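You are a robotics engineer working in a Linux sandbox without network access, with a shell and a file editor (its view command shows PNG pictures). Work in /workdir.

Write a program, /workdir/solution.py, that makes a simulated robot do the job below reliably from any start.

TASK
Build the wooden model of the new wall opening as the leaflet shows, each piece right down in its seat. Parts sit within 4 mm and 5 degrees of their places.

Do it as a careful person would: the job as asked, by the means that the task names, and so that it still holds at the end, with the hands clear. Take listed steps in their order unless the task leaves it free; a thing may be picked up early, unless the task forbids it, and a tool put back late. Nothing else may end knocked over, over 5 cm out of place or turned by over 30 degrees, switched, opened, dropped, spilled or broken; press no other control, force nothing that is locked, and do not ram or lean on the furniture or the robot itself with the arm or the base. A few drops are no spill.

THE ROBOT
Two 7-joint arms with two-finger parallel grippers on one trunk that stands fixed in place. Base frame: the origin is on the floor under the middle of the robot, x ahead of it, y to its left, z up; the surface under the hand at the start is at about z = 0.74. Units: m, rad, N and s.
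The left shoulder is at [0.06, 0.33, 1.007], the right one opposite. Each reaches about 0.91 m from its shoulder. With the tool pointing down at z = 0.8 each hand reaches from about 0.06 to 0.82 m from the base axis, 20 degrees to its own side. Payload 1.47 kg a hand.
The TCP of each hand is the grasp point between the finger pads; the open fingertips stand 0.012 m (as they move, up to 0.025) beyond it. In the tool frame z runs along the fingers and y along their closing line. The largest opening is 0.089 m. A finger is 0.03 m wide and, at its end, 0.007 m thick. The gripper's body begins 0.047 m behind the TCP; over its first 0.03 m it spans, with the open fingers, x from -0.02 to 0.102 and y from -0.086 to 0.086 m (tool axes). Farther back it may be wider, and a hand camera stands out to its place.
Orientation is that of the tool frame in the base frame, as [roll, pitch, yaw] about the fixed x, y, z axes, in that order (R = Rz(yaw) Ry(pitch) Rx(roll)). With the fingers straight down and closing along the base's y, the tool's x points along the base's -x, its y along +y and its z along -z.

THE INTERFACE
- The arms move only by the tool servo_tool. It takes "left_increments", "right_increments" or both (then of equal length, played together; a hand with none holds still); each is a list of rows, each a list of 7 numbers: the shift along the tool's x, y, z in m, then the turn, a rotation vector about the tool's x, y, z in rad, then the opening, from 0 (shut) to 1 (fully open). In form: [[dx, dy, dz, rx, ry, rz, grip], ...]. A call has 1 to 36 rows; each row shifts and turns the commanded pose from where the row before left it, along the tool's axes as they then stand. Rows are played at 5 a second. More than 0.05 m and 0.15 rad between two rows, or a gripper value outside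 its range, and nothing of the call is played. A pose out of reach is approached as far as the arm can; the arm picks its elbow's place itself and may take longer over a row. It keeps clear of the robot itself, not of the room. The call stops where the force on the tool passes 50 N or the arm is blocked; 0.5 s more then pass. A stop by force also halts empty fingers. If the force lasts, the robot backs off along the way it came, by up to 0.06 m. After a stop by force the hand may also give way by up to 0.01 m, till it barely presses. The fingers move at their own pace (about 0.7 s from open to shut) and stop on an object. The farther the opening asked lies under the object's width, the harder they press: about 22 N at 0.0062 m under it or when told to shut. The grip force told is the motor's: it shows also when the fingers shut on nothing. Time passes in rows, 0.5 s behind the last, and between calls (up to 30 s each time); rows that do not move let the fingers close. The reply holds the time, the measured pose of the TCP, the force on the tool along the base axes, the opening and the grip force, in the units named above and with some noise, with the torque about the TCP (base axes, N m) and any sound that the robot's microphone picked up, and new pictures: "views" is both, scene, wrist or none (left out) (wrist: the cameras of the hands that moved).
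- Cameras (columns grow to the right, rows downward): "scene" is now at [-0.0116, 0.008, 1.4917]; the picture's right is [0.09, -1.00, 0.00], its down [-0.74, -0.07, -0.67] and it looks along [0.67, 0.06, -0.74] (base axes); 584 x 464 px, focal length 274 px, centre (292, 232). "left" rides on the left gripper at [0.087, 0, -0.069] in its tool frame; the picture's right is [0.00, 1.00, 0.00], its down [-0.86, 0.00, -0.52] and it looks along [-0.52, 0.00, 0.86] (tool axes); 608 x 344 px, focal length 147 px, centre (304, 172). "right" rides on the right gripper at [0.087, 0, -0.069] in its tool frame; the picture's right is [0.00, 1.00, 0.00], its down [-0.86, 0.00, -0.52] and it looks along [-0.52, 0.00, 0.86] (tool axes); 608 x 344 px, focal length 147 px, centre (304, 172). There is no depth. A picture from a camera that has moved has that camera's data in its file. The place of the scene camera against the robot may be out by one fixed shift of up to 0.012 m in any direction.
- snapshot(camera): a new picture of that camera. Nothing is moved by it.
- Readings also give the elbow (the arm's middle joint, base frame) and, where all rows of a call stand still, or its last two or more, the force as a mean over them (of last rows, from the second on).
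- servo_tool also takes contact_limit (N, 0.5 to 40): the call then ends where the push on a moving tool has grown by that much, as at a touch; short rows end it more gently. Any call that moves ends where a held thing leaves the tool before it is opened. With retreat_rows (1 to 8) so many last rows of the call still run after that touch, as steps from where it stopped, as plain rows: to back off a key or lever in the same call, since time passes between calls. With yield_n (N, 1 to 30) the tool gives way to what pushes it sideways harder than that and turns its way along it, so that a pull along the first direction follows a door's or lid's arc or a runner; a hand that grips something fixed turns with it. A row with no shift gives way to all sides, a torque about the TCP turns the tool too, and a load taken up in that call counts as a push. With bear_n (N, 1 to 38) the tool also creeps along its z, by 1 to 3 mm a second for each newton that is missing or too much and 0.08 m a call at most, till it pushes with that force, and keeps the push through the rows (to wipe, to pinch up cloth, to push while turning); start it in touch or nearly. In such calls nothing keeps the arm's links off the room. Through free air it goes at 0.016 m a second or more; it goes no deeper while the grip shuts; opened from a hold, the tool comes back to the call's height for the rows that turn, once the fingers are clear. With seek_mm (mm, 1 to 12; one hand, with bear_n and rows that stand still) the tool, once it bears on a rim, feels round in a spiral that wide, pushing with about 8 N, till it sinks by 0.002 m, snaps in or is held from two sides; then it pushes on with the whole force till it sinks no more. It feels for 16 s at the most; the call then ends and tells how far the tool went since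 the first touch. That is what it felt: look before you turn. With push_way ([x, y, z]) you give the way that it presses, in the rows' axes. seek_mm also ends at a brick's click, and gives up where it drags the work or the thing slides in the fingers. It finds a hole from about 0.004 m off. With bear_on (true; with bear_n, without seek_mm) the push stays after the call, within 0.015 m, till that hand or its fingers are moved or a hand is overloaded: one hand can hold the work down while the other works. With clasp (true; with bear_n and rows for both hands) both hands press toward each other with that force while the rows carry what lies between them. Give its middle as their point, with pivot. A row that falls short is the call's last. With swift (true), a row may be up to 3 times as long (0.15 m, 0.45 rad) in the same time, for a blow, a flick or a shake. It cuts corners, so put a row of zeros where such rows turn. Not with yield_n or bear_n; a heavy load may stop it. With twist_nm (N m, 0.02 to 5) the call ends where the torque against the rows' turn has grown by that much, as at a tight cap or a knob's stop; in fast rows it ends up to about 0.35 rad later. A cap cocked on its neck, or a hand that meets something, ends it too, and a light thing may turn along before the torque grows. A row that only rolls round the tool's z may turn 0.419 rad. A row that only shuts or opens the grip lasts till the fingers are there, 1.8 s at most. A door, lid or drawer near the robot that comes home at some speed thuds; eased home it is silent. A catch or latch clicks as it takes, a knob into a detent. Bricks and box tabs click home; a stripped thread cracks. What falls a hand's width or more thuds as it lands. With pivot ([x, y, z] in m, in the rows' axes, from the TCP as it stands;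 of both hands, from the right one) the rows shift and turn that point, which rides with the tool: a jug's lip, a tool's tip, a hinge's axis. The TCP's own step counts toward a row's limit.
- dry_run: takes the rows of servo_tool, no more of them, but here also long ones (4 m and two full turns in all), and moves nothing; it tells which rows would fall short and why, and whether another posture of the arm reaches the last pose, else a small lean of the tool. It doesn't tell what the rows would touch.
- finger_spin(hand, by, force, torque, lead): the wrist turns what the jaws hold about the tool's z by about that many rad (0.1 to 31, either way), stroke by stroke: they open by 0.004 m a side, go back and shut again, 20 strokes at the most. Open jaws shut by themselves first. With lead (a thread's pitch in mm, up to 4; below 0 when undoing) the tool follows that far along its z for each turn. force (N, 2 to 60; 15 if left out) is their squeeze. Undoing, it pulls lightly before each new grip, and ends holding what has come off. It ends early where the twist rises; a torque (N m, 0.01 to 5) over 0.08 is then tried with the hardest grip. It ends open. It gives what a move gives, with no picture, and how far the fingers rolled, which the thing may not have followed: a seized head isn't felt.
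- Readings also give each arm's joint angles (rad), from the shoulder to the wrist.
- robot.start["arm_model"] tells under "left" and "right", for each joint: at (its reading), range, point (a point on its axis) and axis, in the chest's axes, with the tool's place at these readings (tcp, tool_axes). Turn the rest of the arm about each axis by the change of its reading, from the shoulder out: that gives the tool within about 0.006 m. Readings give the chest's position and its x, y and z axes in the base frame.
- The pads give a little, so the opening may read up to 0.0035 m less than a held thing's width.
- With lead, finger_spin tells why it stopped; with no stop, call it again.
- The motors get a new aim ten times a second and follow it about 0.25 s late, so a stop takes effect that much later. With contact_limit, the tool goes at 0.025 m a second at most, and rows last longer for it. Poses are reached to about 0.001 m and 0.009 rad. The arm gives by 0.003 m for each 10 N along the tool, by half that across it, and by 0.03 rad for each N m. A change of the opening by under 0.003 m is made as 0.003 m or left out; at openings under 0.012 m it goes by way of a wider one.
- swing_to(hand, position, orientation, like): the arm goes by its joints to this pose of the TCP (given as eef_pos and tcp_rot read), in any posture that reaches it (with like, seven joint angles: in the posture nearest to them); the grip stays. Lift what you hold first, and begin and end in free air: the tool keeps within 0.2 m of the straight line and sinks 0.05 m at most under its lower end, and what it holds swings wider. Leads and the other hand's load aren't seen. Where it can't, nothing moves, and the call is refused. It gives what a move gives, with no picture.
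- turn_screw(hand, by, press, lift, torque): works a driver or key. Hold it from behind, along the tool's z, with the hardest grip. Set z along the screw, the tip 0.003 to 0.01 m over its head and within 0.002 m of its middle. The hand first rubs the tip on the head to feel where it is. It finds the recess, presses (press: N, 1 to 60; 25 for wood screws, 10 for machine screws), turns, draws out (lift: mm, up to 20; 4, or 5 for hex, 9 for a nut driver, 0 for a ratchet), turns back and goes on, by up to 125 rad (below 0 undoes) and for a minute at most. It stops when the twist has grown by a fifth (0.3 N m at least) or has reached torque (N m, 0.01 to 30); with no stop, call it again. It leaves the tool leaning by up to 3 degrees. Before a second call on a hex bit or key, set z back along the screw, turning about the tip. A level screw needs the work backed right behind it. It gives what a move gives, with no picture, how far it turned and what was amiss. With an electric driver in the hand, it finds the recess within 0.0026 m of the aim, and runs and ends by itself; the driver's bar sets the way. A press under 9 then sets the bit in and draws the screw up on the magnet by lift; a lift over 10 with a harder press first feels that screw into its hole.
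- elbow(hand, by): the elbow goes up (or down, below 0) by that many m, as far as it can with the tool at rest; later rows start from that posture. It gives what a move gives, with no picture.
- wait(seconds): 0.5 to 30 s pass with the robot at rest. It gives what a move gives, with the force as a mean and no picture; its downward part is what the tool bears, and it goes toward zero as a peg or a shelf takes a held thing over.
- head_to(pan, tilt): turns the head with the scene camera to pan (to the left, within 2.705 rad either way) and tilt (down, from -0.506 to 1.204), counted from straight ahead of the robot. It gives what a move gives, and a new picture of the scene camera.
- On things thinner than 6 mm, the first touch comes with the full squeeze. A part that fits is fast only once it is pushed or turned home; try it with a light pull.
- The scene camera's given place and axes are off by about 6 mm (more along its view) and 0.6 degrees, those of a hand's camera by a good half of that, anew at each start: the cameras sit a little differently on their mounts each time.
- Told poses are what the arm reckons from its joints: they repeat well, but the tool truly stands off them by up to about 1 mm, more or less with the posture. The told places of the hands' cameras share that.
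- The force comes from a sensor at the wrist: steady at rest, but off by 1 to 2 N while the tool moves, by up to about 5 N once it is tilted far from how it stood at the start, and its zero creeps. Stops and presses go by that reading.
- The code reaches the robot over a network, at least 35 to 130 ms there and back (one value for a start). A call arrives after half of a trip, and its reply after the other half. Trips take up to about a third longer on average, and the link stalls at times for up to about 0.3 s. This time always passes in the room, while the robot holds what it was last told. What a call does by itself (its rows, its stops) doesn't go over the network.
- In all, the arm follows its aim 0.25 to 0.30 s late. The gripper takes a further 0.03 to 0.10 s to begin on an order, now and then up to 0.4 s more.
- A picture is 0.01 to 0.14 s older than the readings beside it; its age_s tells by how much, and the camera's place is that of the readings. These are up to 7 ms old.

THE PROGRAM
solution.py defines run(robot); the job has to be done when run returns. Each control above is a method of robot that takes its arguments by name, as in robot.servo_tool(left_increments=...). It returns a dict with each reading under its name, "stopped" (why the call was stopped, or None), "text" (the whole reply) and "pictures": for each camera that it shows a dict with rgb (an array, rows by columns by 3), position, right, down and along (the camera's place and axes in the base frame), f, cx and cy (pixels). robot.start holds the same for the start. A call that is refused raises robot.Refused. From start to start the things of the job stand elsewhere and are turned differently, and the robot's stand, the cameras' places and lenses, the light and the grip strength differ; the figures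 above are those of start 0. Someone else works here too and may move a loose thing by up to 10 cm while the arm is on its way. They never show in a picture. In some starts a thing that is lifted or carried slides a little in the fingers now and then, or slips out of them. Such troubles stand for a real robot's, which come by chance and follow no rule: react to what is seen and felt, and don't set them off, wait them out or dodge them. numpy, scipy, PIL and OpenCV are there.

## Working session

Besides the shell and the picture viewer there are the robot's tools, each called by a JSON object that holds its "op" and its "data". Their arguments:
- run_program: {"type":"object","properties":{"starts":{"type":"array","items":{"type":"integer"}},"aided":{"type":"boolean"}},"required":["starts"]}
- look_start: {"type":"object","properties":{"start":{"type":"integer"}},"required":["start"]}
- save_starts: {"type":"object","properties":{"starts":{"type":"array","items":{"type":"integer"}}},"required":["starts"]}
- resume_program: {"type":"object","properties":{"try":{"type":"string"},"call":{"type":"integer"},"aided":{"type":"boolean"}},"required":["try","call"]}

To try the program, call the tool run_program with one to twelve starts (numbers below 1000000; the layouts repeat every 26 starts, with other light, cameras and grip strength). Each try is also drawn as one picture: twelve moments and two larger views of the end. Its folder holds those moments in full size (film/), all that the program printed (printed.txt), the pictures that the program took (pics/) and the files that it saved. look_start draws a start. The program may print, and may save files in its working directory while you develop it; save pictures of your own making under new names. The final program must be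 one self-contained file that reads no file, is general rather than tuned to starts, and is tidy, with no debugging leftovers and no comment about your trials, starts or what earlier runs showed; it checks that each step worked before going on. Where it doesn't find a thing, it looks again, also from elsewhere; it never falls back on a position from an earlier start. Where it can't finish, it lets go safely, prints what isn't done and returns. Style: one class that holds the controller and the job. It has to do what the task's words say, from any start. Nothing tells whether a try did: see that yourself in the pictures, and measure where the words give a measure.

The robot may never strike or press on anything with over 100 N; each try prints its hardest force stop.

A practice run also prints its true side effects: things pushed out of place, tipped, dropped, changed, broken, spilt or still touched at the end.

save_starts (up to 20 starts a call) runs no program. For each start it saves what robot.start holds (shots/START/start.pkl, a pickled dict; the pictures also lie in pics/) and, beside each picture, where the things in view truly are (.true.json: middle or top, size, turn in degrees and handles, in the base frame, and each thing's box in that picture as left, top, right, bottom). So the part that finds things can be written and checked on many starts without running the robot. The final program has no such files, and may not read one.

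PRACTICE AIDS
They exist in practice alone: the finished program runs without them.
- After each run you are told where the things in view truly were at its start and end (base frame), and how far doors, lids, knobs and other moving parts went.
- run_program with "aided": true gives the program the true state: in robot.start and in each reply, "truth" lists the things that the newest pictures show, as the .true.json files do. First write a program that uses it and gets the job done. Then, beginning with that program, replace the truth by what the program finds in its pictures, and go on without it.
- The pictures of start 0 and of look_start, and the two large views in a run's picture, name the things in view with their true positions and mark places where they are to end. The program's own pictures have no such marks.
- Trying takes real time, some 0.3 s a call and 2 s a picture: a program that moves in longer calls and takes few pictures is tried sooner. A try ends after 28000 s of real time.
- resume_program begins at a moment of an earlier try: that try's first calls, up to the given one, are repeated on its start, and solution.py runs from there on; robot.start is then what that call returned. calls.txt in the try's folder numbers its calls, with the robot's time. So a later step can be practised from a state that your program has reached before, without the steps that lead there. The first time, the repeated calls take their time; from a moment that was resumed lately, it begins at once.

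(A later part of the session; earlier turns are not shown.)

{"op": "run_program", "data": {"starts": [14,15,16,17,18,19,20,21,22,23,24,25], "aided": true}}

```text
start 14: the program ran to its end; ended at 35 s after 14 calls; force stops 0; side effects: none; picture: runs/010_start14/film.png
truly, at the start (base frame, m): model floor and wall middle [0.709, -0.079, 0.859], turned -85.0 degrees; long model stud middle [0.644, -0.376, 0.849], turned -91.0 degrees; long model stud middle [0.645, -0.312, 0.849], turned -91.0 degrees; long model stud middle [0.588, -0.375, 0.849], turned -91.0 degrees; long model stud middle [0.589, -0.311, 0.849], turned -91.0 degrees; model jack stud middle [0.532, -0.374, 0.814], turned -91.0 degrees; model jack stud middle [0.533, -0.31, 0.814], turned -91.0 degrees; short model stud middle [0.476, -0.373, 0.771], turned -91.0 degrees; short model stud middle [0.477, -0.309, 0.771], turned -91.0 degrees; short model stud middle [0.421, -0.307, 0.771], turned -91.0 degrees; model header middle [0.665, 0.247, 0.754], turned -89.0 degrees; model top plate middle [0.422, -0.078, 0.756], turned 57.0 degrees; model joist middle [0.373, 0.143, 0.751], turned 42.0 degrees; model joist middle [0.546, 0.154, 0.751], turned -94.0 degrees; model joist middle [0.57, 0.281, 0.751], turned -105.0 degrees; model joist middle [0.563, 0.472, 0.751], turned 82.0 degrees
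truly, at the end (base frame, m): model floor and wall middle [0.709, -0.079, 0.859], turned -85.0 degrees; long model stud middle [0.644, -0.376, 0.849], turned -91.0 degrees; long model stud middle [0.645, -0.312, 0.849], turned -91.0 degrees; long model stud middle [0.588, -0.375, 0.849], turned -91.0 degrees; long model stud middle [0.589, -0.311, 0.849], turned -91.0 degrees; model jack stud middle [0.532, -0.374, 0.814], turned -91.0 degrees; model jack stud middle [0.533, -0.31, 0.814], turned -91.0 degrees; short model stud middle [0.476, -0.373, 0.771], turned -91.0 degrees; short model stud middle [0.477, -0.309, 0.771], turned -91.0 degrees; short model stud middle [0.421, -0.307, 0.771], turned -91.0 degrees; model header middle [0.665, 0.247, 0.754], turned -89.0 degrees; model top plate middle [0.422, -0.078, 0.756], turned 57.0 degrees; model joist middle [0.373, 0.143, 0.751], turned 42.0 degrees; model joist middle [0.546, 0.154, 0.751], turned -94.0 degrees; model joist middle [0.57, 0.281, 0.751], turned -105.0 degrees; model joist middle [0.563, 0.472, 0.751], turned 82.0 degrees

start 15: the program ran to its end; ended at 32 s after 14 calls; force stops 0; side effects: none; picture: runs/010_start15/film.png
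truly, at the start (base frame, m): model floor and wall middle [0.731, -0.008, 0.859], turned 6.0 degrees; long model stud middle [0.722, -0.356, 0.849], turned -97.0 degrees; long model stud middle [0.73, -0.292, 0.849], turned -97.0 degrees; long model stud middle [0.667, -0.349, 0.849], turned -97.0 degrees; long model stud middle [0.675, -0.285, 0.849], turned -97.0 degrees; model jack stud middle [0.611, -0.342, 0.814], turned -97.0 degrees; model jack stud middle [0.619, -0.279, 0.814], turned -97.0 degrees; short model stud middle [0.556, -0.335, 0.771], turned -97.0 degrees; short model stud middle [0.563, -0.272, 0.771], turned -97.0 degrees; short model stud middle [0.508, -0.265, 0.771], turned -97.0 degrees; model header middle [0.725, 0.22, 0.754], turned 88.0 degrees; model top plate middle [0.402, -0.076, 0.756], turned -46.0 degrees; model joist middle [0.569, 0.152, 0.751], turned -87.0 degrees; model joist middle [0.595, 0.226, 0.751], turned -80.0 degrees; model joist middle [0.417, 0.326, 0.751], turned -56.0 degrees; model joist middle [0.574, 0.289, 0.751], turned -114.0 degrees
truly, at the end (base frame, m): model floor and wall middle [0.731, -0.008, 0.859], turned 6.0 degrees; long model stud middle [0.722, -0.356, 0.849], turned -97.0 degrees; long model stud middle [0.73, -0.292, 0.849], turned -97.0 degrees; long model stud middle [0.667, -0.349, 0.849], turned -97.0 degrees; long model stud middle [0.675, -0.285, 0.849], turned -97.0 degrees; model jack stud middle [0.611, -0.342, 0.814], turned -97.0 degrees; model jack stud middle [0.619, -0.279, 0.814], turned -97.0 degrees; short model stud middle [0.556, -0.335, 0.771], turned -97.0 degrees; short model stud middle [0.563, -0.272, 0.771], turned -97.0 degrees; short model stud middle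 [0.508, -0.265, 0.771], turned -97.0 degrees; model header middle [0.725, 0.22, 0.754], turned 88.0 degrees; model top plate middle [0.402, -0.076, 0.756], turned -46.0 degrees; model joist middle [0.569, 0.152, 0.751], turned -87.0 degrees; model joist middle [0.595, 0.226, 0.751], turned -80.0 degrees; model joist middle [0.417, 0.326, 0.751], turned -56.0 degrees; model joist middle [0.574, 0.289, 0.751], turned -114.0 degrees

start 16: the program ran to its end; ended at 34 s after 14 calls; force stops 0; side effects: none; picture: runs/010_start16/film.png
truly, at the start (base frame, m): model floor and wall middle [0.616, 0.046, 0.859], turned -90.0 degrees; long model stud middle [0.791, -0.339, 0.849], turned -104.0 degrees; long model stud middle [0.807, -0.277, 0.849], turned -104.0 degrees; long model stud middle [0.737, -0.325, 0.849], turned -104.0 degrees; long model stud middle [0.752, -0.263, 0.849], turned -104.0 degrees; model jack stud middle [0.682, -0.312, 0.814], turned -104.0 degrees; model jack stud middle [0.698, -0.25, 0.814], turned -104.0 degrees; short model stud middle [0.628, -0.298, 0.771], turned -104.0 degrees; short model stud middle [0.644, -0.236, 0.771], turned -104.0 degrees; short model stud middle [0.589, -0.223, 0.771], turned -104.0 degrees; model header middle [0.687, 0.383, 0.754], turned -95.0 degrees; model top plate middle [0.435, -0.106, 0.756], turned -74.0 degrees; model joist middle [0.525, 0.26, 0.751], turned -92.0 degrees; model joist middle [0.799, 0.009, 0.751], turned -9.0 degrees; model joist middle [0.599, 0.353, 0.751], turned 164.0 degrees; model joist middle [0.464, 0.344, 0.751], turned 67.0 degrees
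truly, at the end (base frame, m): model floor and wall middle [0.616, 0.046, 0.859], turned -90.0 degrees; long model stud middle [0.791, -0.339, 0.849], turned -104.0 degrees; long model stud middle [0.807, -0.277, 0.849], turned -104.0 degrees; long model stud middle [0.737, -0.325, 0.849], turned -104.0 degrees; long model stud middle [0.752, -0.263, 0.849], turned -104.0 degrees; model jack stud middle [0.682, -0.312, 0.814], turned -104.0 degrees; model jack stud middle [0.698, -0.25, 0.814], turned -104.0 degrees; short model stud middle [0.628, -0.298, 0.771], turned -104.0 degrees; short model stud middle [0.644, -0.236, 0.771], turned -104.0 degrees; short model stud middle [0.589, -0.223, 0.771], turned -104.0 degrees; model header middle [0.687, 0.383, 0.754], turned -95.0 degrees; model top plate middle [0.435, -0.106, 0.756], turned -74.0 degrees; model joist middle [0.525, 0.26, 0.751], turned -92.0 degrees; model joist middle [0.799, 0.009, 0.751], turned -9.0 degrees; model joist middle [0.599, 0.353, 0.751], turned 164.0 degrees; model joist middle [0.464, 0.344, 0.751], turned 67.0 degrees

start 17: the program ran to its end; ended at 32 s after 14 calls; force stops 0; side effects: none; picture: runs/010_start17/film.png
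truly, at the start (base frame, m): model floor and wall middle [0.619, -0.032, 0.859], turned -84.0 degrees; long model stud middle [0.765, -0.419, 0.849], turned -101.0 degrees; long model stud middle [0.777, -0.356, 0.849], turned -101.0 degrees; long model stud middle [0.71, -0.408, 0.849], turned -101.0 degrees; long model stud middle [0.722, -0.345, 0.849], turned -101.0 degrees; model jack stud middle [0.655, -0.398, 0.814], turned -101.0 degrees; model jack stud middle [0.667, -0.335, 0.814], turned -101.0 degrees; short model stud middle [0.6, -0.387, 0.771], turned -101.0 degrees; short model stud middle [0.612, -0.324, 0.771], turned -101.0 degrees; short model stud middle [0.558, -0.313, 0.771], turned -101.0 degrees; model header middle [0.698, 0.274, 0.754], turned -97.0 degrees; model top plate middle [0.461, -0.241, 0.756], turned 89.0 degrees; model joist middle [0.504, 0.314, 0.751], turned -85.0 degrees; model joist middle [0.388, 0.046, 0.751], turned 56.0 degrees; model joist middle [0.569, 0.194, 0.751], turned -105.0 degrees; model joist middle [0.628, 0.453, 0.751], turned 122.0 degrees
truly, at the end (base frame, m): model floor and wall middle [0.619, -0.032, 0.859], turned -84.0 degrees; long model stud middle [0.765, -0.419, 0.849], turned -101.0 degrees; long model stud middle [0.777, -0.356, 0.849], turned -101.0 degrees; long model stud middle [0.71, -0.408, 0.849], turned -101.0 degrees; long model stud middle [0.722, -0.345, 0.849], turned -101.0 degrees; model jack stud middle [0.655, -0.398, 0.814], turned -101.0 degrees; model jack stud middle [0.667, -0.335, 0.814], turned -101.0 degrees; short model stud middle [0.6, -0.387, 0.771], turned -101.0 degrees; short model stud middle [0.612, -0.324, 0.771], turned -101.0 degrees; short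 model stud middle [0.558, -0.313, 0.771], turned -101.0 degrees; model header middle [0.698, 0.274, 0.754], turned -97.0 degrees; model top plate middle [0.461, -0.241, 0.756], turned 89.0 degrees; model joist middle [0.504, 0.314, 0.751], turned -85.0 degrees; model joist middle [0.794, 0.019, 0.751], turned -22.0 degrees; model joist middle [0.388, 0.046, 0.751], turned 56.0 degrees; model joist middle [0.569, 0.194, 0.751], turned -105.0 degrees

start 18: the program ran to its end; ended at 29 s after 14 calls; force stops 0; side effects: none; picture: runs/010_start18/film.png
truly, at the start (base frame, m): model floor and wall middle [0.595, -0.092, 0.859], turned -87.0 degrees; long model stud middle [0.757, -0.421, 0.849], turned -93.0 degrees; long model stud middle [0.759, -0.357, 0.849], turned -93.0 degrees; long model stud middle [0.701, -0.418, 0.849], turned -93.0 degrees; long model stud middle [0.703, -0.354, 0.849], turned -93.0 degrees; model jack stud middle [0.645, -0.416, 0.814], turned -93.0 degrees; model jack stud middle [0.647, -0.352, 0.814], turned -93.0 degrees; short model stud middle [0.589, -0.413, 0.771], turned -93.0 degrees; short model stud middle [0.592, -0.349, 0.771], turned -93.0 degrees; short model stud middle [0.536, -0.347, 0.771], turned -93.0 degrees; model header middle [0.643, 0.237, 0.754], turned -78.0 degrees; model top plate middle [0.784, -0.103, 0.756], turned 102.0 degrees; model joist middle [0.468, -0.143, 0.751], turned 3.0 degrees; model joist middle [0.545, 0.188, 0.751], turned 133.0 degrees; model joist middle [0.852, 0.094, 0.751], turned -87.0 degrees; model joist middle [0.4, 0.254, 0.751], turned 109.0 degrees
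truly, at the end (base frame, m): model floor and wall middle [0.595, -0.092, 0.859], turned -87.0 degrees; long model stud middle [0.757, -0.421, 0.849], turned -93.0 degrees; long model stud middle [0.759, -0.357, 0.849], turned -93.0 degrees; long model stud middle [0.701, -0.418, 0.849], turned -93.0 degrees; long model stud middle [0.703, -0.354, 0.849], turned -93.0 degrees; model jack stud middle [0.645, -0.416, 0.814], turned -93.0 degrees; model jack stud middle [0.647, -0.352, 0.814], turned -93.0 degrees; short model stud middle [0.589, -0.413, 0.771], turned -93.0 degrees; short model stud middle [0.592, -0.349, 0.771], turned -93.0 degrees; short model stud middle [0.536, -0.347, 0.771], turned -93.0 degrees; model header middle [0.643, 0.237, 0.754], turned -78.0 degrees; model top plate middle [0.784, -0.103, 0.756], turned 102.0 degrees; model joist middle [0.468, -0.143, 0.751], turned 3.0 degrees; model joist middle [0.545, 0.188, 0.751], turned 133.0 degrees; model joist middle [0.852, 0.094, 0.751], turned -87.0 degrees; model joist middle [0.4, 0.254, 0.751], turned 109.0 degrees

start 19: the program ran to its end; ended at 33 s after 14 calls; force stops 0; side effects: none; picture: runs/010_start19/film.png
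truly, at the start (base frame, m): model floor and wall middle [0.752, -0.024, 0.859], turned -96.0 degrees; long model stud middle [0.72, -0.337, 0.849], turned -86.0 degrees; long model stud middle [0.716, -0.273, 0.849], turned -86.0 degrees; long model stud middle [0.664, -0.341, 0.849], turned -86.0 degrees; long model stud middle [0.66, -0.277, 0.849], turned -86.0 degrees; model jack stud middle [0.609, -0.345, 0.814], turned -86.0 degrees; model jack stud middle [0.604, -0.281, 0.814], turned -86.0 degrees; short model stud middle [0.553, -0.348, 0.771], turned -86.0 degrees; short model stud middle [0.548, -0.285, 0.771], turned -86.0 degrees; short model stud middle [0.492, -0.289, 0.771], turned -86.0 degrees; model header middle [0.776, 0.353, 0.754], turned -103.0 degrees; model top plate middle [0.592, -0.044, 0.756], turned -84.0 degrees; model joist middle [0.624, 0.222, 0.751], turned -109.0 degrees; model joist middle [0.416, 0.025, 0.751], turned -163.0 degrees; model joist middle [0.562, 0.494, 0.751], turned -151.0 degrees; model joist middle [0.581, 0.283, 0.751], turned -83.0 degrees
truly, at the end (base frame, m): model floor and wall middle [0.752, -0.024, 0.859], turned -96.0 degrees; long model stud middle [0.72, -0.337, 0.849], turned -86.0 degrees; long model stud middle [0.716, -0.273, 0.849], turned -86.0 degrees; long model stud middle [0.664, -0.341, 0.849], turned -86.0 degrees; long model stud middle [0.66, -0.277, 0.849], turned -86.0 degrees; model jack stud middle [0.609, -0.345, 0.814], turned -86.0 degrees; model jack stud middle [0.604, -0.281, 0.814], turned -86.0 degrees; short model stud middle [0.553, -0.348, 0.771], turned -86.0 degrees; short model stud middle [0.548, -0.285, 0.771], turned -86.0 degrees; short model stud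 middle [0.492, -0.289, 0.771], turned -86.0 degrees; model header middle [0.776, 0.353, 0.754], turned -103.0 degrees; model top plate middle [0.592, -0.044, 0.756], turned -84.0 degrees; model joist middle [0.624, 0.222, 0.751], turned -109.0 degrees; model joist middle [0.416, 0.025, 0.751], turned -163.0 degrees; model joist middle [0.562, 0.494, 0.751], turned -151.0 degrees; model joist middle [0.581, 0.283, 0.751], turned -83.0 degrees

start 20: the program ran to its end; ended at 32 s after 14 calls; force stops 0; side effects: none; picture: runs/010_start20/film.png
truly, at the start (base frame, m): model floor and wall middle [0.63, -0.065, 0.859], turned -94.0 degrees; long model stud middle [0.779, -0.415, 0.849], turned -86.0 degrees; long model stud middle [0.775, -0.351, 0.849], turned -86.0 degrees; long model stud middle [0.723, -0.419, 0.849], turned -86.0 degrees; long model stud middle [0.719, -0.355, 0.849], turned -86.0 degrees; model jack stud middle [0.667, -0.423, 0.814], turned -86.0 degrees; model jack stud middle [0.663, -0.359, 0.814], turned -86.0 degrees; short model stud middle [0.611, -0.427, 0.771], turned -86.0 degrees; short model stud middle [0.607, -0.363, 0.771], turned -86.0 degrees; short model stud middle [0.551, -0.367, 0.771], turned -86.0 degrees; model header middle [0.697, 0.27, 0.754], turned -98.0 degrees; model top plate middle [0.503, -0.06, 0.756], turned -90.0 degrees; model joist middle [0.412, 0.017, 0.751], turned -12.0 degrees; model joist middle [0.43, 0.123, 0.751], turned -87.0 degrees; model joist middle [0.59, 0.283, 0.751], turned -78.0 degrees; model joist middle [0.6, 0.389, 0.751], turned -86.0 degrees
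truly, at the end (base frame, m): model floor and wall middle [0.63, -0.065, 0.859], turned -94.0 degrees; long model stud middle [0.779, -0.415, 0.849], turned -86.0 degrees; long model stud middle [0.775, -0.351, 0.849], turned -86.0 degrees; long model stud middle [0.723, -0.419, 0.849], turned -86.0 degrees; long model stud middle [0.719, -0.355, 0.849], turned -86.0 degrees; model jack stud middle [0.667, -0.423, 0.814], turned -86.0 degrees; model jack stud middle [0.663, -0.359, 0.814], turned -86.0 degrees; short model stud middle [0.611, -0.427, 0.771], turned -86.0 degrees; short model stud middle [0.607, -0.363, 0.771], turned -86.0 degrees; short model stud middle [0.551, -0.367, 0.771], turned -86.0 degrees; model header middle [0.697, 0.27, 0.754], turned -98.0 degrees; model top plate middle [0.503, -0.06, 0.756], turned -90.0 degrees; model joist middle [0.412, 0.017, 0.751], turned -12.0 degrees; model joist middle [0.821, -0.09, 0.751], turned 122.0 degrees; model joist middle [0.43, 0.123, 0.751], turned -87.0 degrees; model joist middle [0.59, 0.283, 0.751], turned -78.0 degrees

start 21: the program ran to its end; ended at 32 s after 14 calls; force stops 0; side effects: none; picture: runs/010_start21/film.png
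truly, at the start (base frame, m): model floor and wall middle [0.741, -0.14, 0.859], turned -88.0 degrees; long model stud middle [0.705, -0.421, 0.849], turned -84.0 degrees; long model stud middle [0.698, -0.357, 0.849], turned -84.0 degrees; long model stud middle [0.649, -0.426, 0.849], turned -84.0 degrees; long model stud middle [0.643, -0.362, 0.849], turned -84.0 degrees; model jack stud middle [0.593, -0.432, 0.814], turned -84.0 degrees; model jack stud middle [0.587, -0.368, 0.814], turned -84.0 degrees; short model stud middle [0.538, -0.437, 0.771], turned -84.0 degrees; short model stud middle [0.531, -0.373, 0.771], turned -84.0 degrees; short model stud middle [0.476, -0.379, 0.771], turned -84.0 degrees; model header middle [0.741, 0.18, 0.754], turned -98.0 degrees; model top plate middle [0.597, -0.091, 0.756], turned -81.0 degrees; model joist middle [0.477, 0.081, 0.751], turned 10.0 degrees; model joist middle [0.62, 0.111, 0.751], turned -101.0 degrees; model joist middle [0.469, -0.043, 0.751], turned 105.0 degrees; model joist middle [0.603, 0.214, 0.751], turned -80.0 degrees
truly, at the end (base frame, m): model floor and wall middle [0.741, -0.14, 0.859], turned -88.0 degrees; long model stud middle [0.705, -0.421, 0.849], turned -84.0 degrees; long model stud middle [0.698, -0.357, 0.849], turned -84.0 degrees; long model stud middle [0.649, -0.426, 0.849], turned -84.0 degrees; long model stud middle [0.643, -0.362, 0.849], turned -84.0 degrees; model jack stud middle [0.593, -0.432, 0.814], turned -84.0 degrees; model jack stud middle [0.587, -0.368, 0.814], turned -84.0 degrees; short model stud middle [0.538, -0.437, 0.771], turned -84.0 degrees; short model stud middle [0.531, -0.373, 0.771], turned -84.0 degrees; short model stud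 middle [0.476, -0.379, 0.771], turned -84.0 degrees; model header middle [0.741, 0.18, 0.754], turned -98.0 degrees; model top plate middle [0.597, -0.091, 0.756], turned -81.0 degrees; model joist middle [0.477, 0.081, 0.751], turned 10.0 degrees; model joist middle [0.62, 0.111, 0.751], turned -101.0 degrees; model joist middle [0.469, -0.043, 0.751], turned 105.0 degrees; model joist middle [0.603, 0.214, 0.751], turned -80.0 degrees

start 22: the program ran to its end; ended at 34 s after 14 calls; force stops 0; side effects: none; picture: runs/010_start22/film.png
truly, at the start (base frame, m): model floor and wall middle [0.666, -0.118, 0.859], turned 174.0 degrees; long model stud middle [0.64, -0.336, 0.849], turned -92.0 degrees; long model stud middle [0.643, -0.272, 0.849], turned -92.0 degrees; long model stud middle [0.584, -0.333, 0.849], turned -92.0 degrees; long model stud middle [0.587, -0.269, 0.849], turned -92.0 degrees; model jack stud middle [0.528, -0.331, 0.814], turned -92.0 degrees; model jack stud middle [0.531, -0.267, 0.814], turned -92.0 degrees; short model stud middle [0.472, -0.329, 0.771], turned -92.0 degrees; short model stud middle [0.475, -0.265, 0.771], turned -92.0 degrees; short model stud middle [0.419, -0.262, 0.771], turned -92.0 degrees; model header middle [0.678, 0.299, 0.754], turned -93.0 degrees; model top plate middle [0.377, 0.034, 0.756], turned 89.0 degrees; model joist middle [0.624, 0.086, 0.751], turned 80.0 degrees; model joist middle [0.781, 0.075, 0.751], turned 166.0 degrees; model joist middle [0.418, 0.255, 0.751], turned 100.0 degrees; model joist middle [0.545, 0.178, 0.751], turned 74.0 degrees
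truly, at the end (base frame, m): model floor and wall middle [0.666, -0.118, 0.859], turned 174.0 degrees; long model stud middle [0.64, -0.336, 0.849], turned -92.0 degrees; long model stud middle [0.643, -0.272, 0.849], turned -92.0 degrees; long model stud middle [0.584, -0.333, 0.849], turned -92.0 degrees; long model stud middle [0.587, -0.269, 0.849], turned -92.0 degrees; model jack stud middle [0.528, -0.331, 0.814], turned -92.0 degrees; model jack stud middle [0.531, -0.267, 0.814], turned -92.0 degrees; short model stud middle [0.472, -0.329, 0.771], turned -92.0 degrees; short model stud middle [0.475, -0.265, 0.771], turned -92.0 degrees; short model stud middle [0.419, -0.262, 0.771], turned -92.0 degrees; model header middle [0.678, 0.299, 0.754], turned -93.0 degrees; model top plate middle [0.377, 0.034, 0.756], turned 89.0 degrees; model joist middle [0.624, 0.086, 0.751], turned 80.0 degrees; model joist middle [0.781, 0.075, 0.751], turned 166.0 degrees; model joist middle [0.418, 0.255, 0.751], turned 100.0 degrees; model joist middle [0.545, 0.178, 0.751], turned 74.0 degrees

start 23: the program ran to its end; ended at 32 s after 14 calls; force stops 0; side effects: none; picture: runs/010_start23/film.png
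truly, at the start (base frame, m): model floor and wall middle [0.753, -0.086, 0.859], turned -38.0 degrees; long model stud middle [0.658, -0.382, 0.849], turned -88.0 degrees; long model stud middle [0.656, -0.318, 0.849], turned -88.0 degrees; long model stud middle [0.602, -0.384, 0.849], turned -88.0 degrees; long model stud middle [0.6, -0.32, 0.849], turned -88.0 degrees; model jack stud middle [0.546, -0.386, 0.814], turned -88.0 degrees; model jack stud middle [0.544, -0.322, 0.814], turned -88.0 degrees; short model stud middle [0.49, -0.387, 0.771], turned -88.0 degrees; short model stud middle [0.488, -0.323, 0.771], turned -88.0 degrees; short model stud middle [0.432, -0.325, 0.771], turned -88.0 degrees; model header middle [0.684, 0.255, 0.754], turned -86.0 degrees; model top plate middle [0.423, -0.112, 0.756], turned -122.0 degrees; model joist middle [0.392, 0.123, 0.751], turned 0.0 degrees; model joist middle [0.584, 0.208, 0.751], turned -91.0 degrees; model joist middle [0.424, 0.339, 0.751], turned -127.0 degrees; model joist middle [0.555, 0.144, 0.751], turned -92.0 degrees
truly, at the end (base frame, m): model floor and wall middle [0.753, -0.086, 0.859], turned -38.0 degrees; long model stud middle [0.658, -0.382, 0.849], turned -88.0 degrees; long model stud middle [0.656, -0.318, 0.849], turned -88.0 degrees; long model stud middle [0.602, -0.384, 0.849], turned -88.0 degrees; long model stud middle [0.6, -0.32, 0.849], turned -88.0 degrees; model jack stud middle [0.546, -0.386, 0.814], turned -88.0 degrees; model jack stud middle [0.544, -0.322, 0.814], turned -88.0 degrees; short model stud middle [0.49, -0.387, 0.771], turned -88.0 degrees; short model stud middle [0.488, -0.323, 0.771], turned -88.0 degrees; short model stud middle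 [0.432, -0.325, 0.771], turned -88.0 degrees; model header middle [0.684, 0.255, 0.754], turned -86.0 degrees; model top plate middle [0.423, -0.112, 0.756], turned -122.0 degrees; model joist middle [0.392, 0.123, 0.751], turned 0.0 degrees; model joist middle [0.584, 0.208, 0.751], turned -91.0 degrees; model joist middle [0.424, 0.339, 0.751], turned -127.0 degrees; model joist middle [0.555, 0.144, 0.751], turned -92.0 degrees

start 24: the program ran to its end; ended at 34 s after 14 calls; force stops 0; side effects: none; picture: runs/010_start24/film.png
truly, at the start (base frame, m): model floor and wall middle [0.766, 0.007, 0.859], turned -179.0 degrees; long model stud middle [0.65, -0.319, 0.849], turned -117.0 degrees; long model stud middle [0.679, -0.262, 0.849], turned -117.0 degrees; long model stud middle [0.601, -0.294, 0.849], turned -117.0 degrees; long model stud middle [0.629, -0.237, 0.849], turned -117.0 degrees; model jack stud middle [0.551, -0.269, 0.814], turned -117.0 degrees; model jack stud middle [0.579, -0.212, 0.814], turned -117.0 degrees; short model stud middle [0.501, -0.243, 0.771], turned -117.0 degrees; short model stud middle [0.529, -0.186, 0.771], turned -117.0 degrees; short model stud middle [0.479, -0.161, 0.771], turned -117.0 degrees; model header middle [0.665, 0.367, 0.754], turned -94.0 degrees; model top plate middle [0.449, 0.095, 0.756], turned 82.0 degrees; model joist middle [0.549, 0.468, 0.751], turned 90.0 degrees; model joist middle [0.59, 0.221, 0.751], turned 156.0 degrees; model joist middle [0.52, 0.322, 0.751], turned -82.0 degrees; model joist middle [0.527, 0.369, 0.751], turned -79.0 degrees
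truly, at the end (base frame, m): model floor and wall middle [0.766, 0.007, 0.859], turned -179.0 degrees; long model stud middle [0.65, -0.319, 0.849], turned -117.0 degrees; long model stud middle [0.679, -0.262, 0.849], turned -117.0 degrees; long model stud middle [0.601, -0.294, 0.849], turned -117.0 degrees; long model stud middle [0.629, -0.237, 0.849], turned -117.0 degrees; model jack stud middle [0.551, -0.269, 0.814], turned -117.0 degrees; model jack stud middle [0.579, -0.212, 0.814], turned -117.0 degrees; short model stud middle [0.501, -0.243, 0.771], turned -117.0 degrees; short model stud middle [0.529, -0.186, 0.771], turned -117.0 degrees; short model stud middle [0.479, -0.161, 0.771], turned -117.0 degrees; model header middle [0.665, 0.367, 0.754], turned -94.0 degrees; model top plate middle [0.449, 0.095, 0.756], turned 82.0 degrees; model joist middle [0.549, 0.468, 0.751], turned 90.0 degrees; model joist middle [0.59, 0.221, 0.751], turned 156.0 degrees; model joist middle [0.52, 0.322, 0.751], turned -82.0 degrees; model joist middle [0.527, 0.369, 0.751], turned -79.0 degrees

start 25: the program ran to its end; ended at 34 s after 14 calls; force stops 0; side effects: none; picture: runs/010_start25/film.png
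truly, at the start (base frame, m): model floor and wall middle [0.614, -0.036, 0.859], turned -94.0 degrees; long model stud middle [0.796, -0.402, 0.849], turned -102.0 degrees; long model stud middle [0.809, -0.34, 0.849], turned -102.0 degrees; long model stud middle [0.741, -0.39, 0.849], turned -102.0 degrees; long model stud middle [0.754, -0.328, 0.849], turned -102.0 degrees; model jack stud middle [0.686, -0.379, 0.814], turned -102.0 degrees; model jack stud middle [0.7, -0.316, 0.814], turned -102.0 degrees; short model stud middle [0.631, -0.367, 0.771], turned -102.0 degrees; short model stud middle [0.645, -0.304, 0.771], turned -102.0 degrees; short model stud middle [0.59, -0.293, 0.771], turned -102.0 degrees; model header middle [0.684, 0.273, 0.754], turned -94.0 degrees; model top plate middle [0.364, -0.131, 0.756], turned 125.0 degrees; model joist middle [0.624, 0.437, 0.751], turned 100.0 degrees; model joist middle [0.366, 0.12, 0.751], turned -85.0 degrees; model joist middle [0.496, 0.266, 0.751], turned -61.0 degrees; model joist middle [0.547, 0.328, 0.751], turned -85.0 degrees
truly, at the end (base frame, m): model floor and wall middle [0.614, -0.036, 0.859], turned -94.0 degrees; long model stud middle [0.796, -0.402, 0.849], turned -102.0 degrees; long model stud middle [0.809, -0.34, 0.849], turned -102.0 degrees; long model stud middle [0.741, -0.39, 0.849], turned -102.0 degrees; long model stud middle [0.754, -0.328, 0.849], turned -102.0 degrees; model jack stud middle [0.686, -0.379, 0.814], turned -102.0 degrees; model jack stud middle [0.7, -0.316, 0.814], turned -102.0 degrees; short model stud middle [0.631, -0.367, 0.771], turned -102.0 degrees; short model stud middle [0.645, -0.304, 0.771], turned -102.0 degrees; short model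 stud middle [0.59, -0.293, 0.771], turned -102.0 degrees; model header middle [0.684, 0.273, 0.754], turned -94.0 degrees; model top plate middle [0.364, -0.131, 0.756], turned 125.0 degrees; model joist middle [0.624, 0.437, 0.751], turned 100.0 degrees; model joist middle [0.822, 0.02, 0.751], turned -9.0 degrees; model joist middle [0.366, 0.12, 0.751], turned -85.0 degrees; model joist middle [0.496, 0.266, 0.751], turned -61.0 degrees
```

```bash
cd /workdir && ls && cat core.py && cat exp.py
```

```text
core.py
crop.py
exp.py
kin0.py
lib0.py
meas.py
pics
rect.py
runs
sheet.py
shots
solution.py
start0
v
"""Builds the wooden framing model of the new wall opening, as its leaflet shows."""
import math
from types import SimpleNamespace as Record

import cv2
import numpy as np
from scipy.spatial.transform import Rotation

HANDS = ("left", "right")
SIDE = {"left": 1.0, "right": -1.0}
FULL_OPENING = 0.089
FINGERS_DOWN = np.diag([1.0, -1.0, -1.0])


def rotation(vector):
    return cv2.Rodrigues(np.asarray(vector, float))[0]


def rotvec(matrix):
    return Rotation.from_matrix(matrix).as_rotvec()


def pose(position=(0.0, 0.0, 0.0), matrix=None):
    result = np.eye(4)
    result[:3, 3] = position
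    if matrix is not None:
        result[:3, :3] = matrix
    return result


def flat_pose(x, y, z, yaw):
    return pose((x, y, z), rotation((0.0, 0.0, yaw)))


def inverse(frame):
    back = frame[:3, :3].T
    return pose(-back @ frame[:3, 3], back)


def apply(frame, points):
    return np.asarray(points) @ frame[:3, :3].T + frame[:3, 3]


def raised(frame, height):
    return pose((0.0, 0.0, height)) @ frame


def wrap(angle):
    return (angle + math.pi) % (2 * math.pi) - math.pi


def tool_pose(position, heading, tilt):
    """Tool with its camera towards the heading and its fingers leaning that way by tilt."""
    return pose(position, rotation((0, 0, heading)) @ rotation((0, -tilt, 0)) @ FINGERS_DOWN)


def lean_and_spin(frame):
    """Splits a tool's orientation into a lean from straight down and a spin about the fingers."""
    axis = np.cross((0.0, 0.0, -1.0), frame[:3, 2])
    size = np.linalg.norm(axis)
    lean = axis / max(size, 1e-9) * math.atan2(size, -frame[2, 2])
    upright = rotation(-lean) @ frame[:3, 0]
    return lean, math.atan2(upright[1], upright[0])


class Builder:
    def __init__(self, robot):
        self.robot = robot
        self.state = dict(robot.start)
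        self.aim = {hand: self.tool(hand) for hand in HANDS}
        self.opening = {hand: FULL_OPENING for hand in HANDS}
        chest = np.array(robot.start["chest position"])
        self.shoulder = {hand: chest + robot.start["arm_model"][hand]["point"][0] for hand in HANDS}

    def call(self, control, **arguments):
        reply = getattr(self.robot, control)(**arguments)
        self.state.update(reply)
        return reply

    def tool(self, hand):
        turn = Rotation.from_euler("xyz", self.state[hand + "_tcp_rot"])
        return pose(self.state[hand + "_eef_pos"], turn.as_matrix())

    def bearing(self, hand, position):
        offset = np.asarray(position)[:2] - self.shoulder[hand][:2]
        return math.atan2(offset[1], offset[0])

    def between(self, hand, start, end, step, wrist=0.0):
        """Poses on the straight way between two, spinning the way that the last joint allows."""
        lean0, spin0 = lean_and_spin(start)
        lean1, spin1 = lean_and_spin(end)
        middle = self.bearing(hand, start[:3, 3]) + SIDE[hand] * wrist
        spin0 = middle + wrap(spin0 - middle)
        middle = self.bearing(hand, end[:3, 3])
        spin1 = middle + wrap(spin1 - middle)
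        angle = np.linalg.norm(lean1 - lean0) + abs(spin1 - spin0)
        distance = np.linalg.norm(end[:3, 3] - start[:3, 3])
        count = max(1, math.ceil(max(distance / step, angle / min(0.14, 4 * step))))
        result = []
        for share in np.arange(1, count + 1) / count:
            turn = rotation(lean0 + share * (lean1 - lean0)) @ rotation((0, 0, spin0 + share * (spin1 - spin0)))
            result.append(pose(start[:3, 3] + share * (end[:3, 3] - start[:3, 3]), turn @ FINGERS_DOWN))
        return result

    def move(self, hand, *targets, step=0.04, opening=None, **options):
        if opening is not None:
            self.opening[hand] = opening
        poses, wrist = [self.aim[hand]], self.state[hand + "_joint angles"][6]
        for target in targets:
            poses += self.between(hand, poses[-1], target, step, wrist)
            wrist = 0.0
        grip = min(1.0, self.opening[hand] / FULL_OPENING)
        rows = []
        for before, after in zip(poses, poses[1:]):
            change = inverse(before) @ after
            rows.append([*map(float, change[:3, 3]), *map(float, rotvec(change[:3, :3])), grip])
        for first in range(0, len(rows), 36):
            reply = self.call("servo_tool", **{hand + "_increments": rows[first:first + 36]}, **options)
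            if reply["stopped"]:
                self.aim[hand] = self.tool(hand)
                return reply
        self.aim[hand] = poses[-1]
        return reply

    def park_pose(self, hand):
        return tool_pose((0.30, 0.56 * SIDE[hand], 1.13), 0.3 * SIDE[hand], 0.2)

    def snap(self, camera):
        picture = self.call("snapshot", camera=camera)["pictures"][camera]
        return picture

import pickle
def run(robot):
    b=Builder(robot);out=[]
    def rep(h,r):
        e=inverse(b.aim[h])@b.tool(h)
        if r['stopped'] or np.abs(e[:3,3]).max()>.004: print(h,np.round(b.aim[h][:3,3],3),'err',np.round(e[:3,3]*1000,1),np.round(rotvec(e[:3,:3])*1000),r[h+'_joint angles'],r['time_s'],r['stopped'],[k for k in r if 'short' in k or 'limit' in k])
    def snap(c):
        p=b.snap(c);out.append(dict(cam=c,pic=p,state={k:v for k,v in b.state.items() if k not in('pictures','text')}))
    for h in HANDS: rep(h,b.move(h,b.park_pose(h)))
    b.call('head_to',pan=0.0,tilt=0.85);snap('scene')
    for h,L in (('left',[((0.40,0.30,1.10),0,0.54),((0.72,0.17,1.10),-0.25,0.54)]),('right',[((0.40,-0.17,1.10),0.2,0.54),((0.76,-0.20,1.10),0.2,0.6)])):
        for p,a,t in L:
            rep(h,b.move(h,tool_pose(p,a,t)));snap(h)
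        rep(h,b.move(h,b.park_pose(h)))
    pickle.dump(out,open('survey.pkl','wb'))
```

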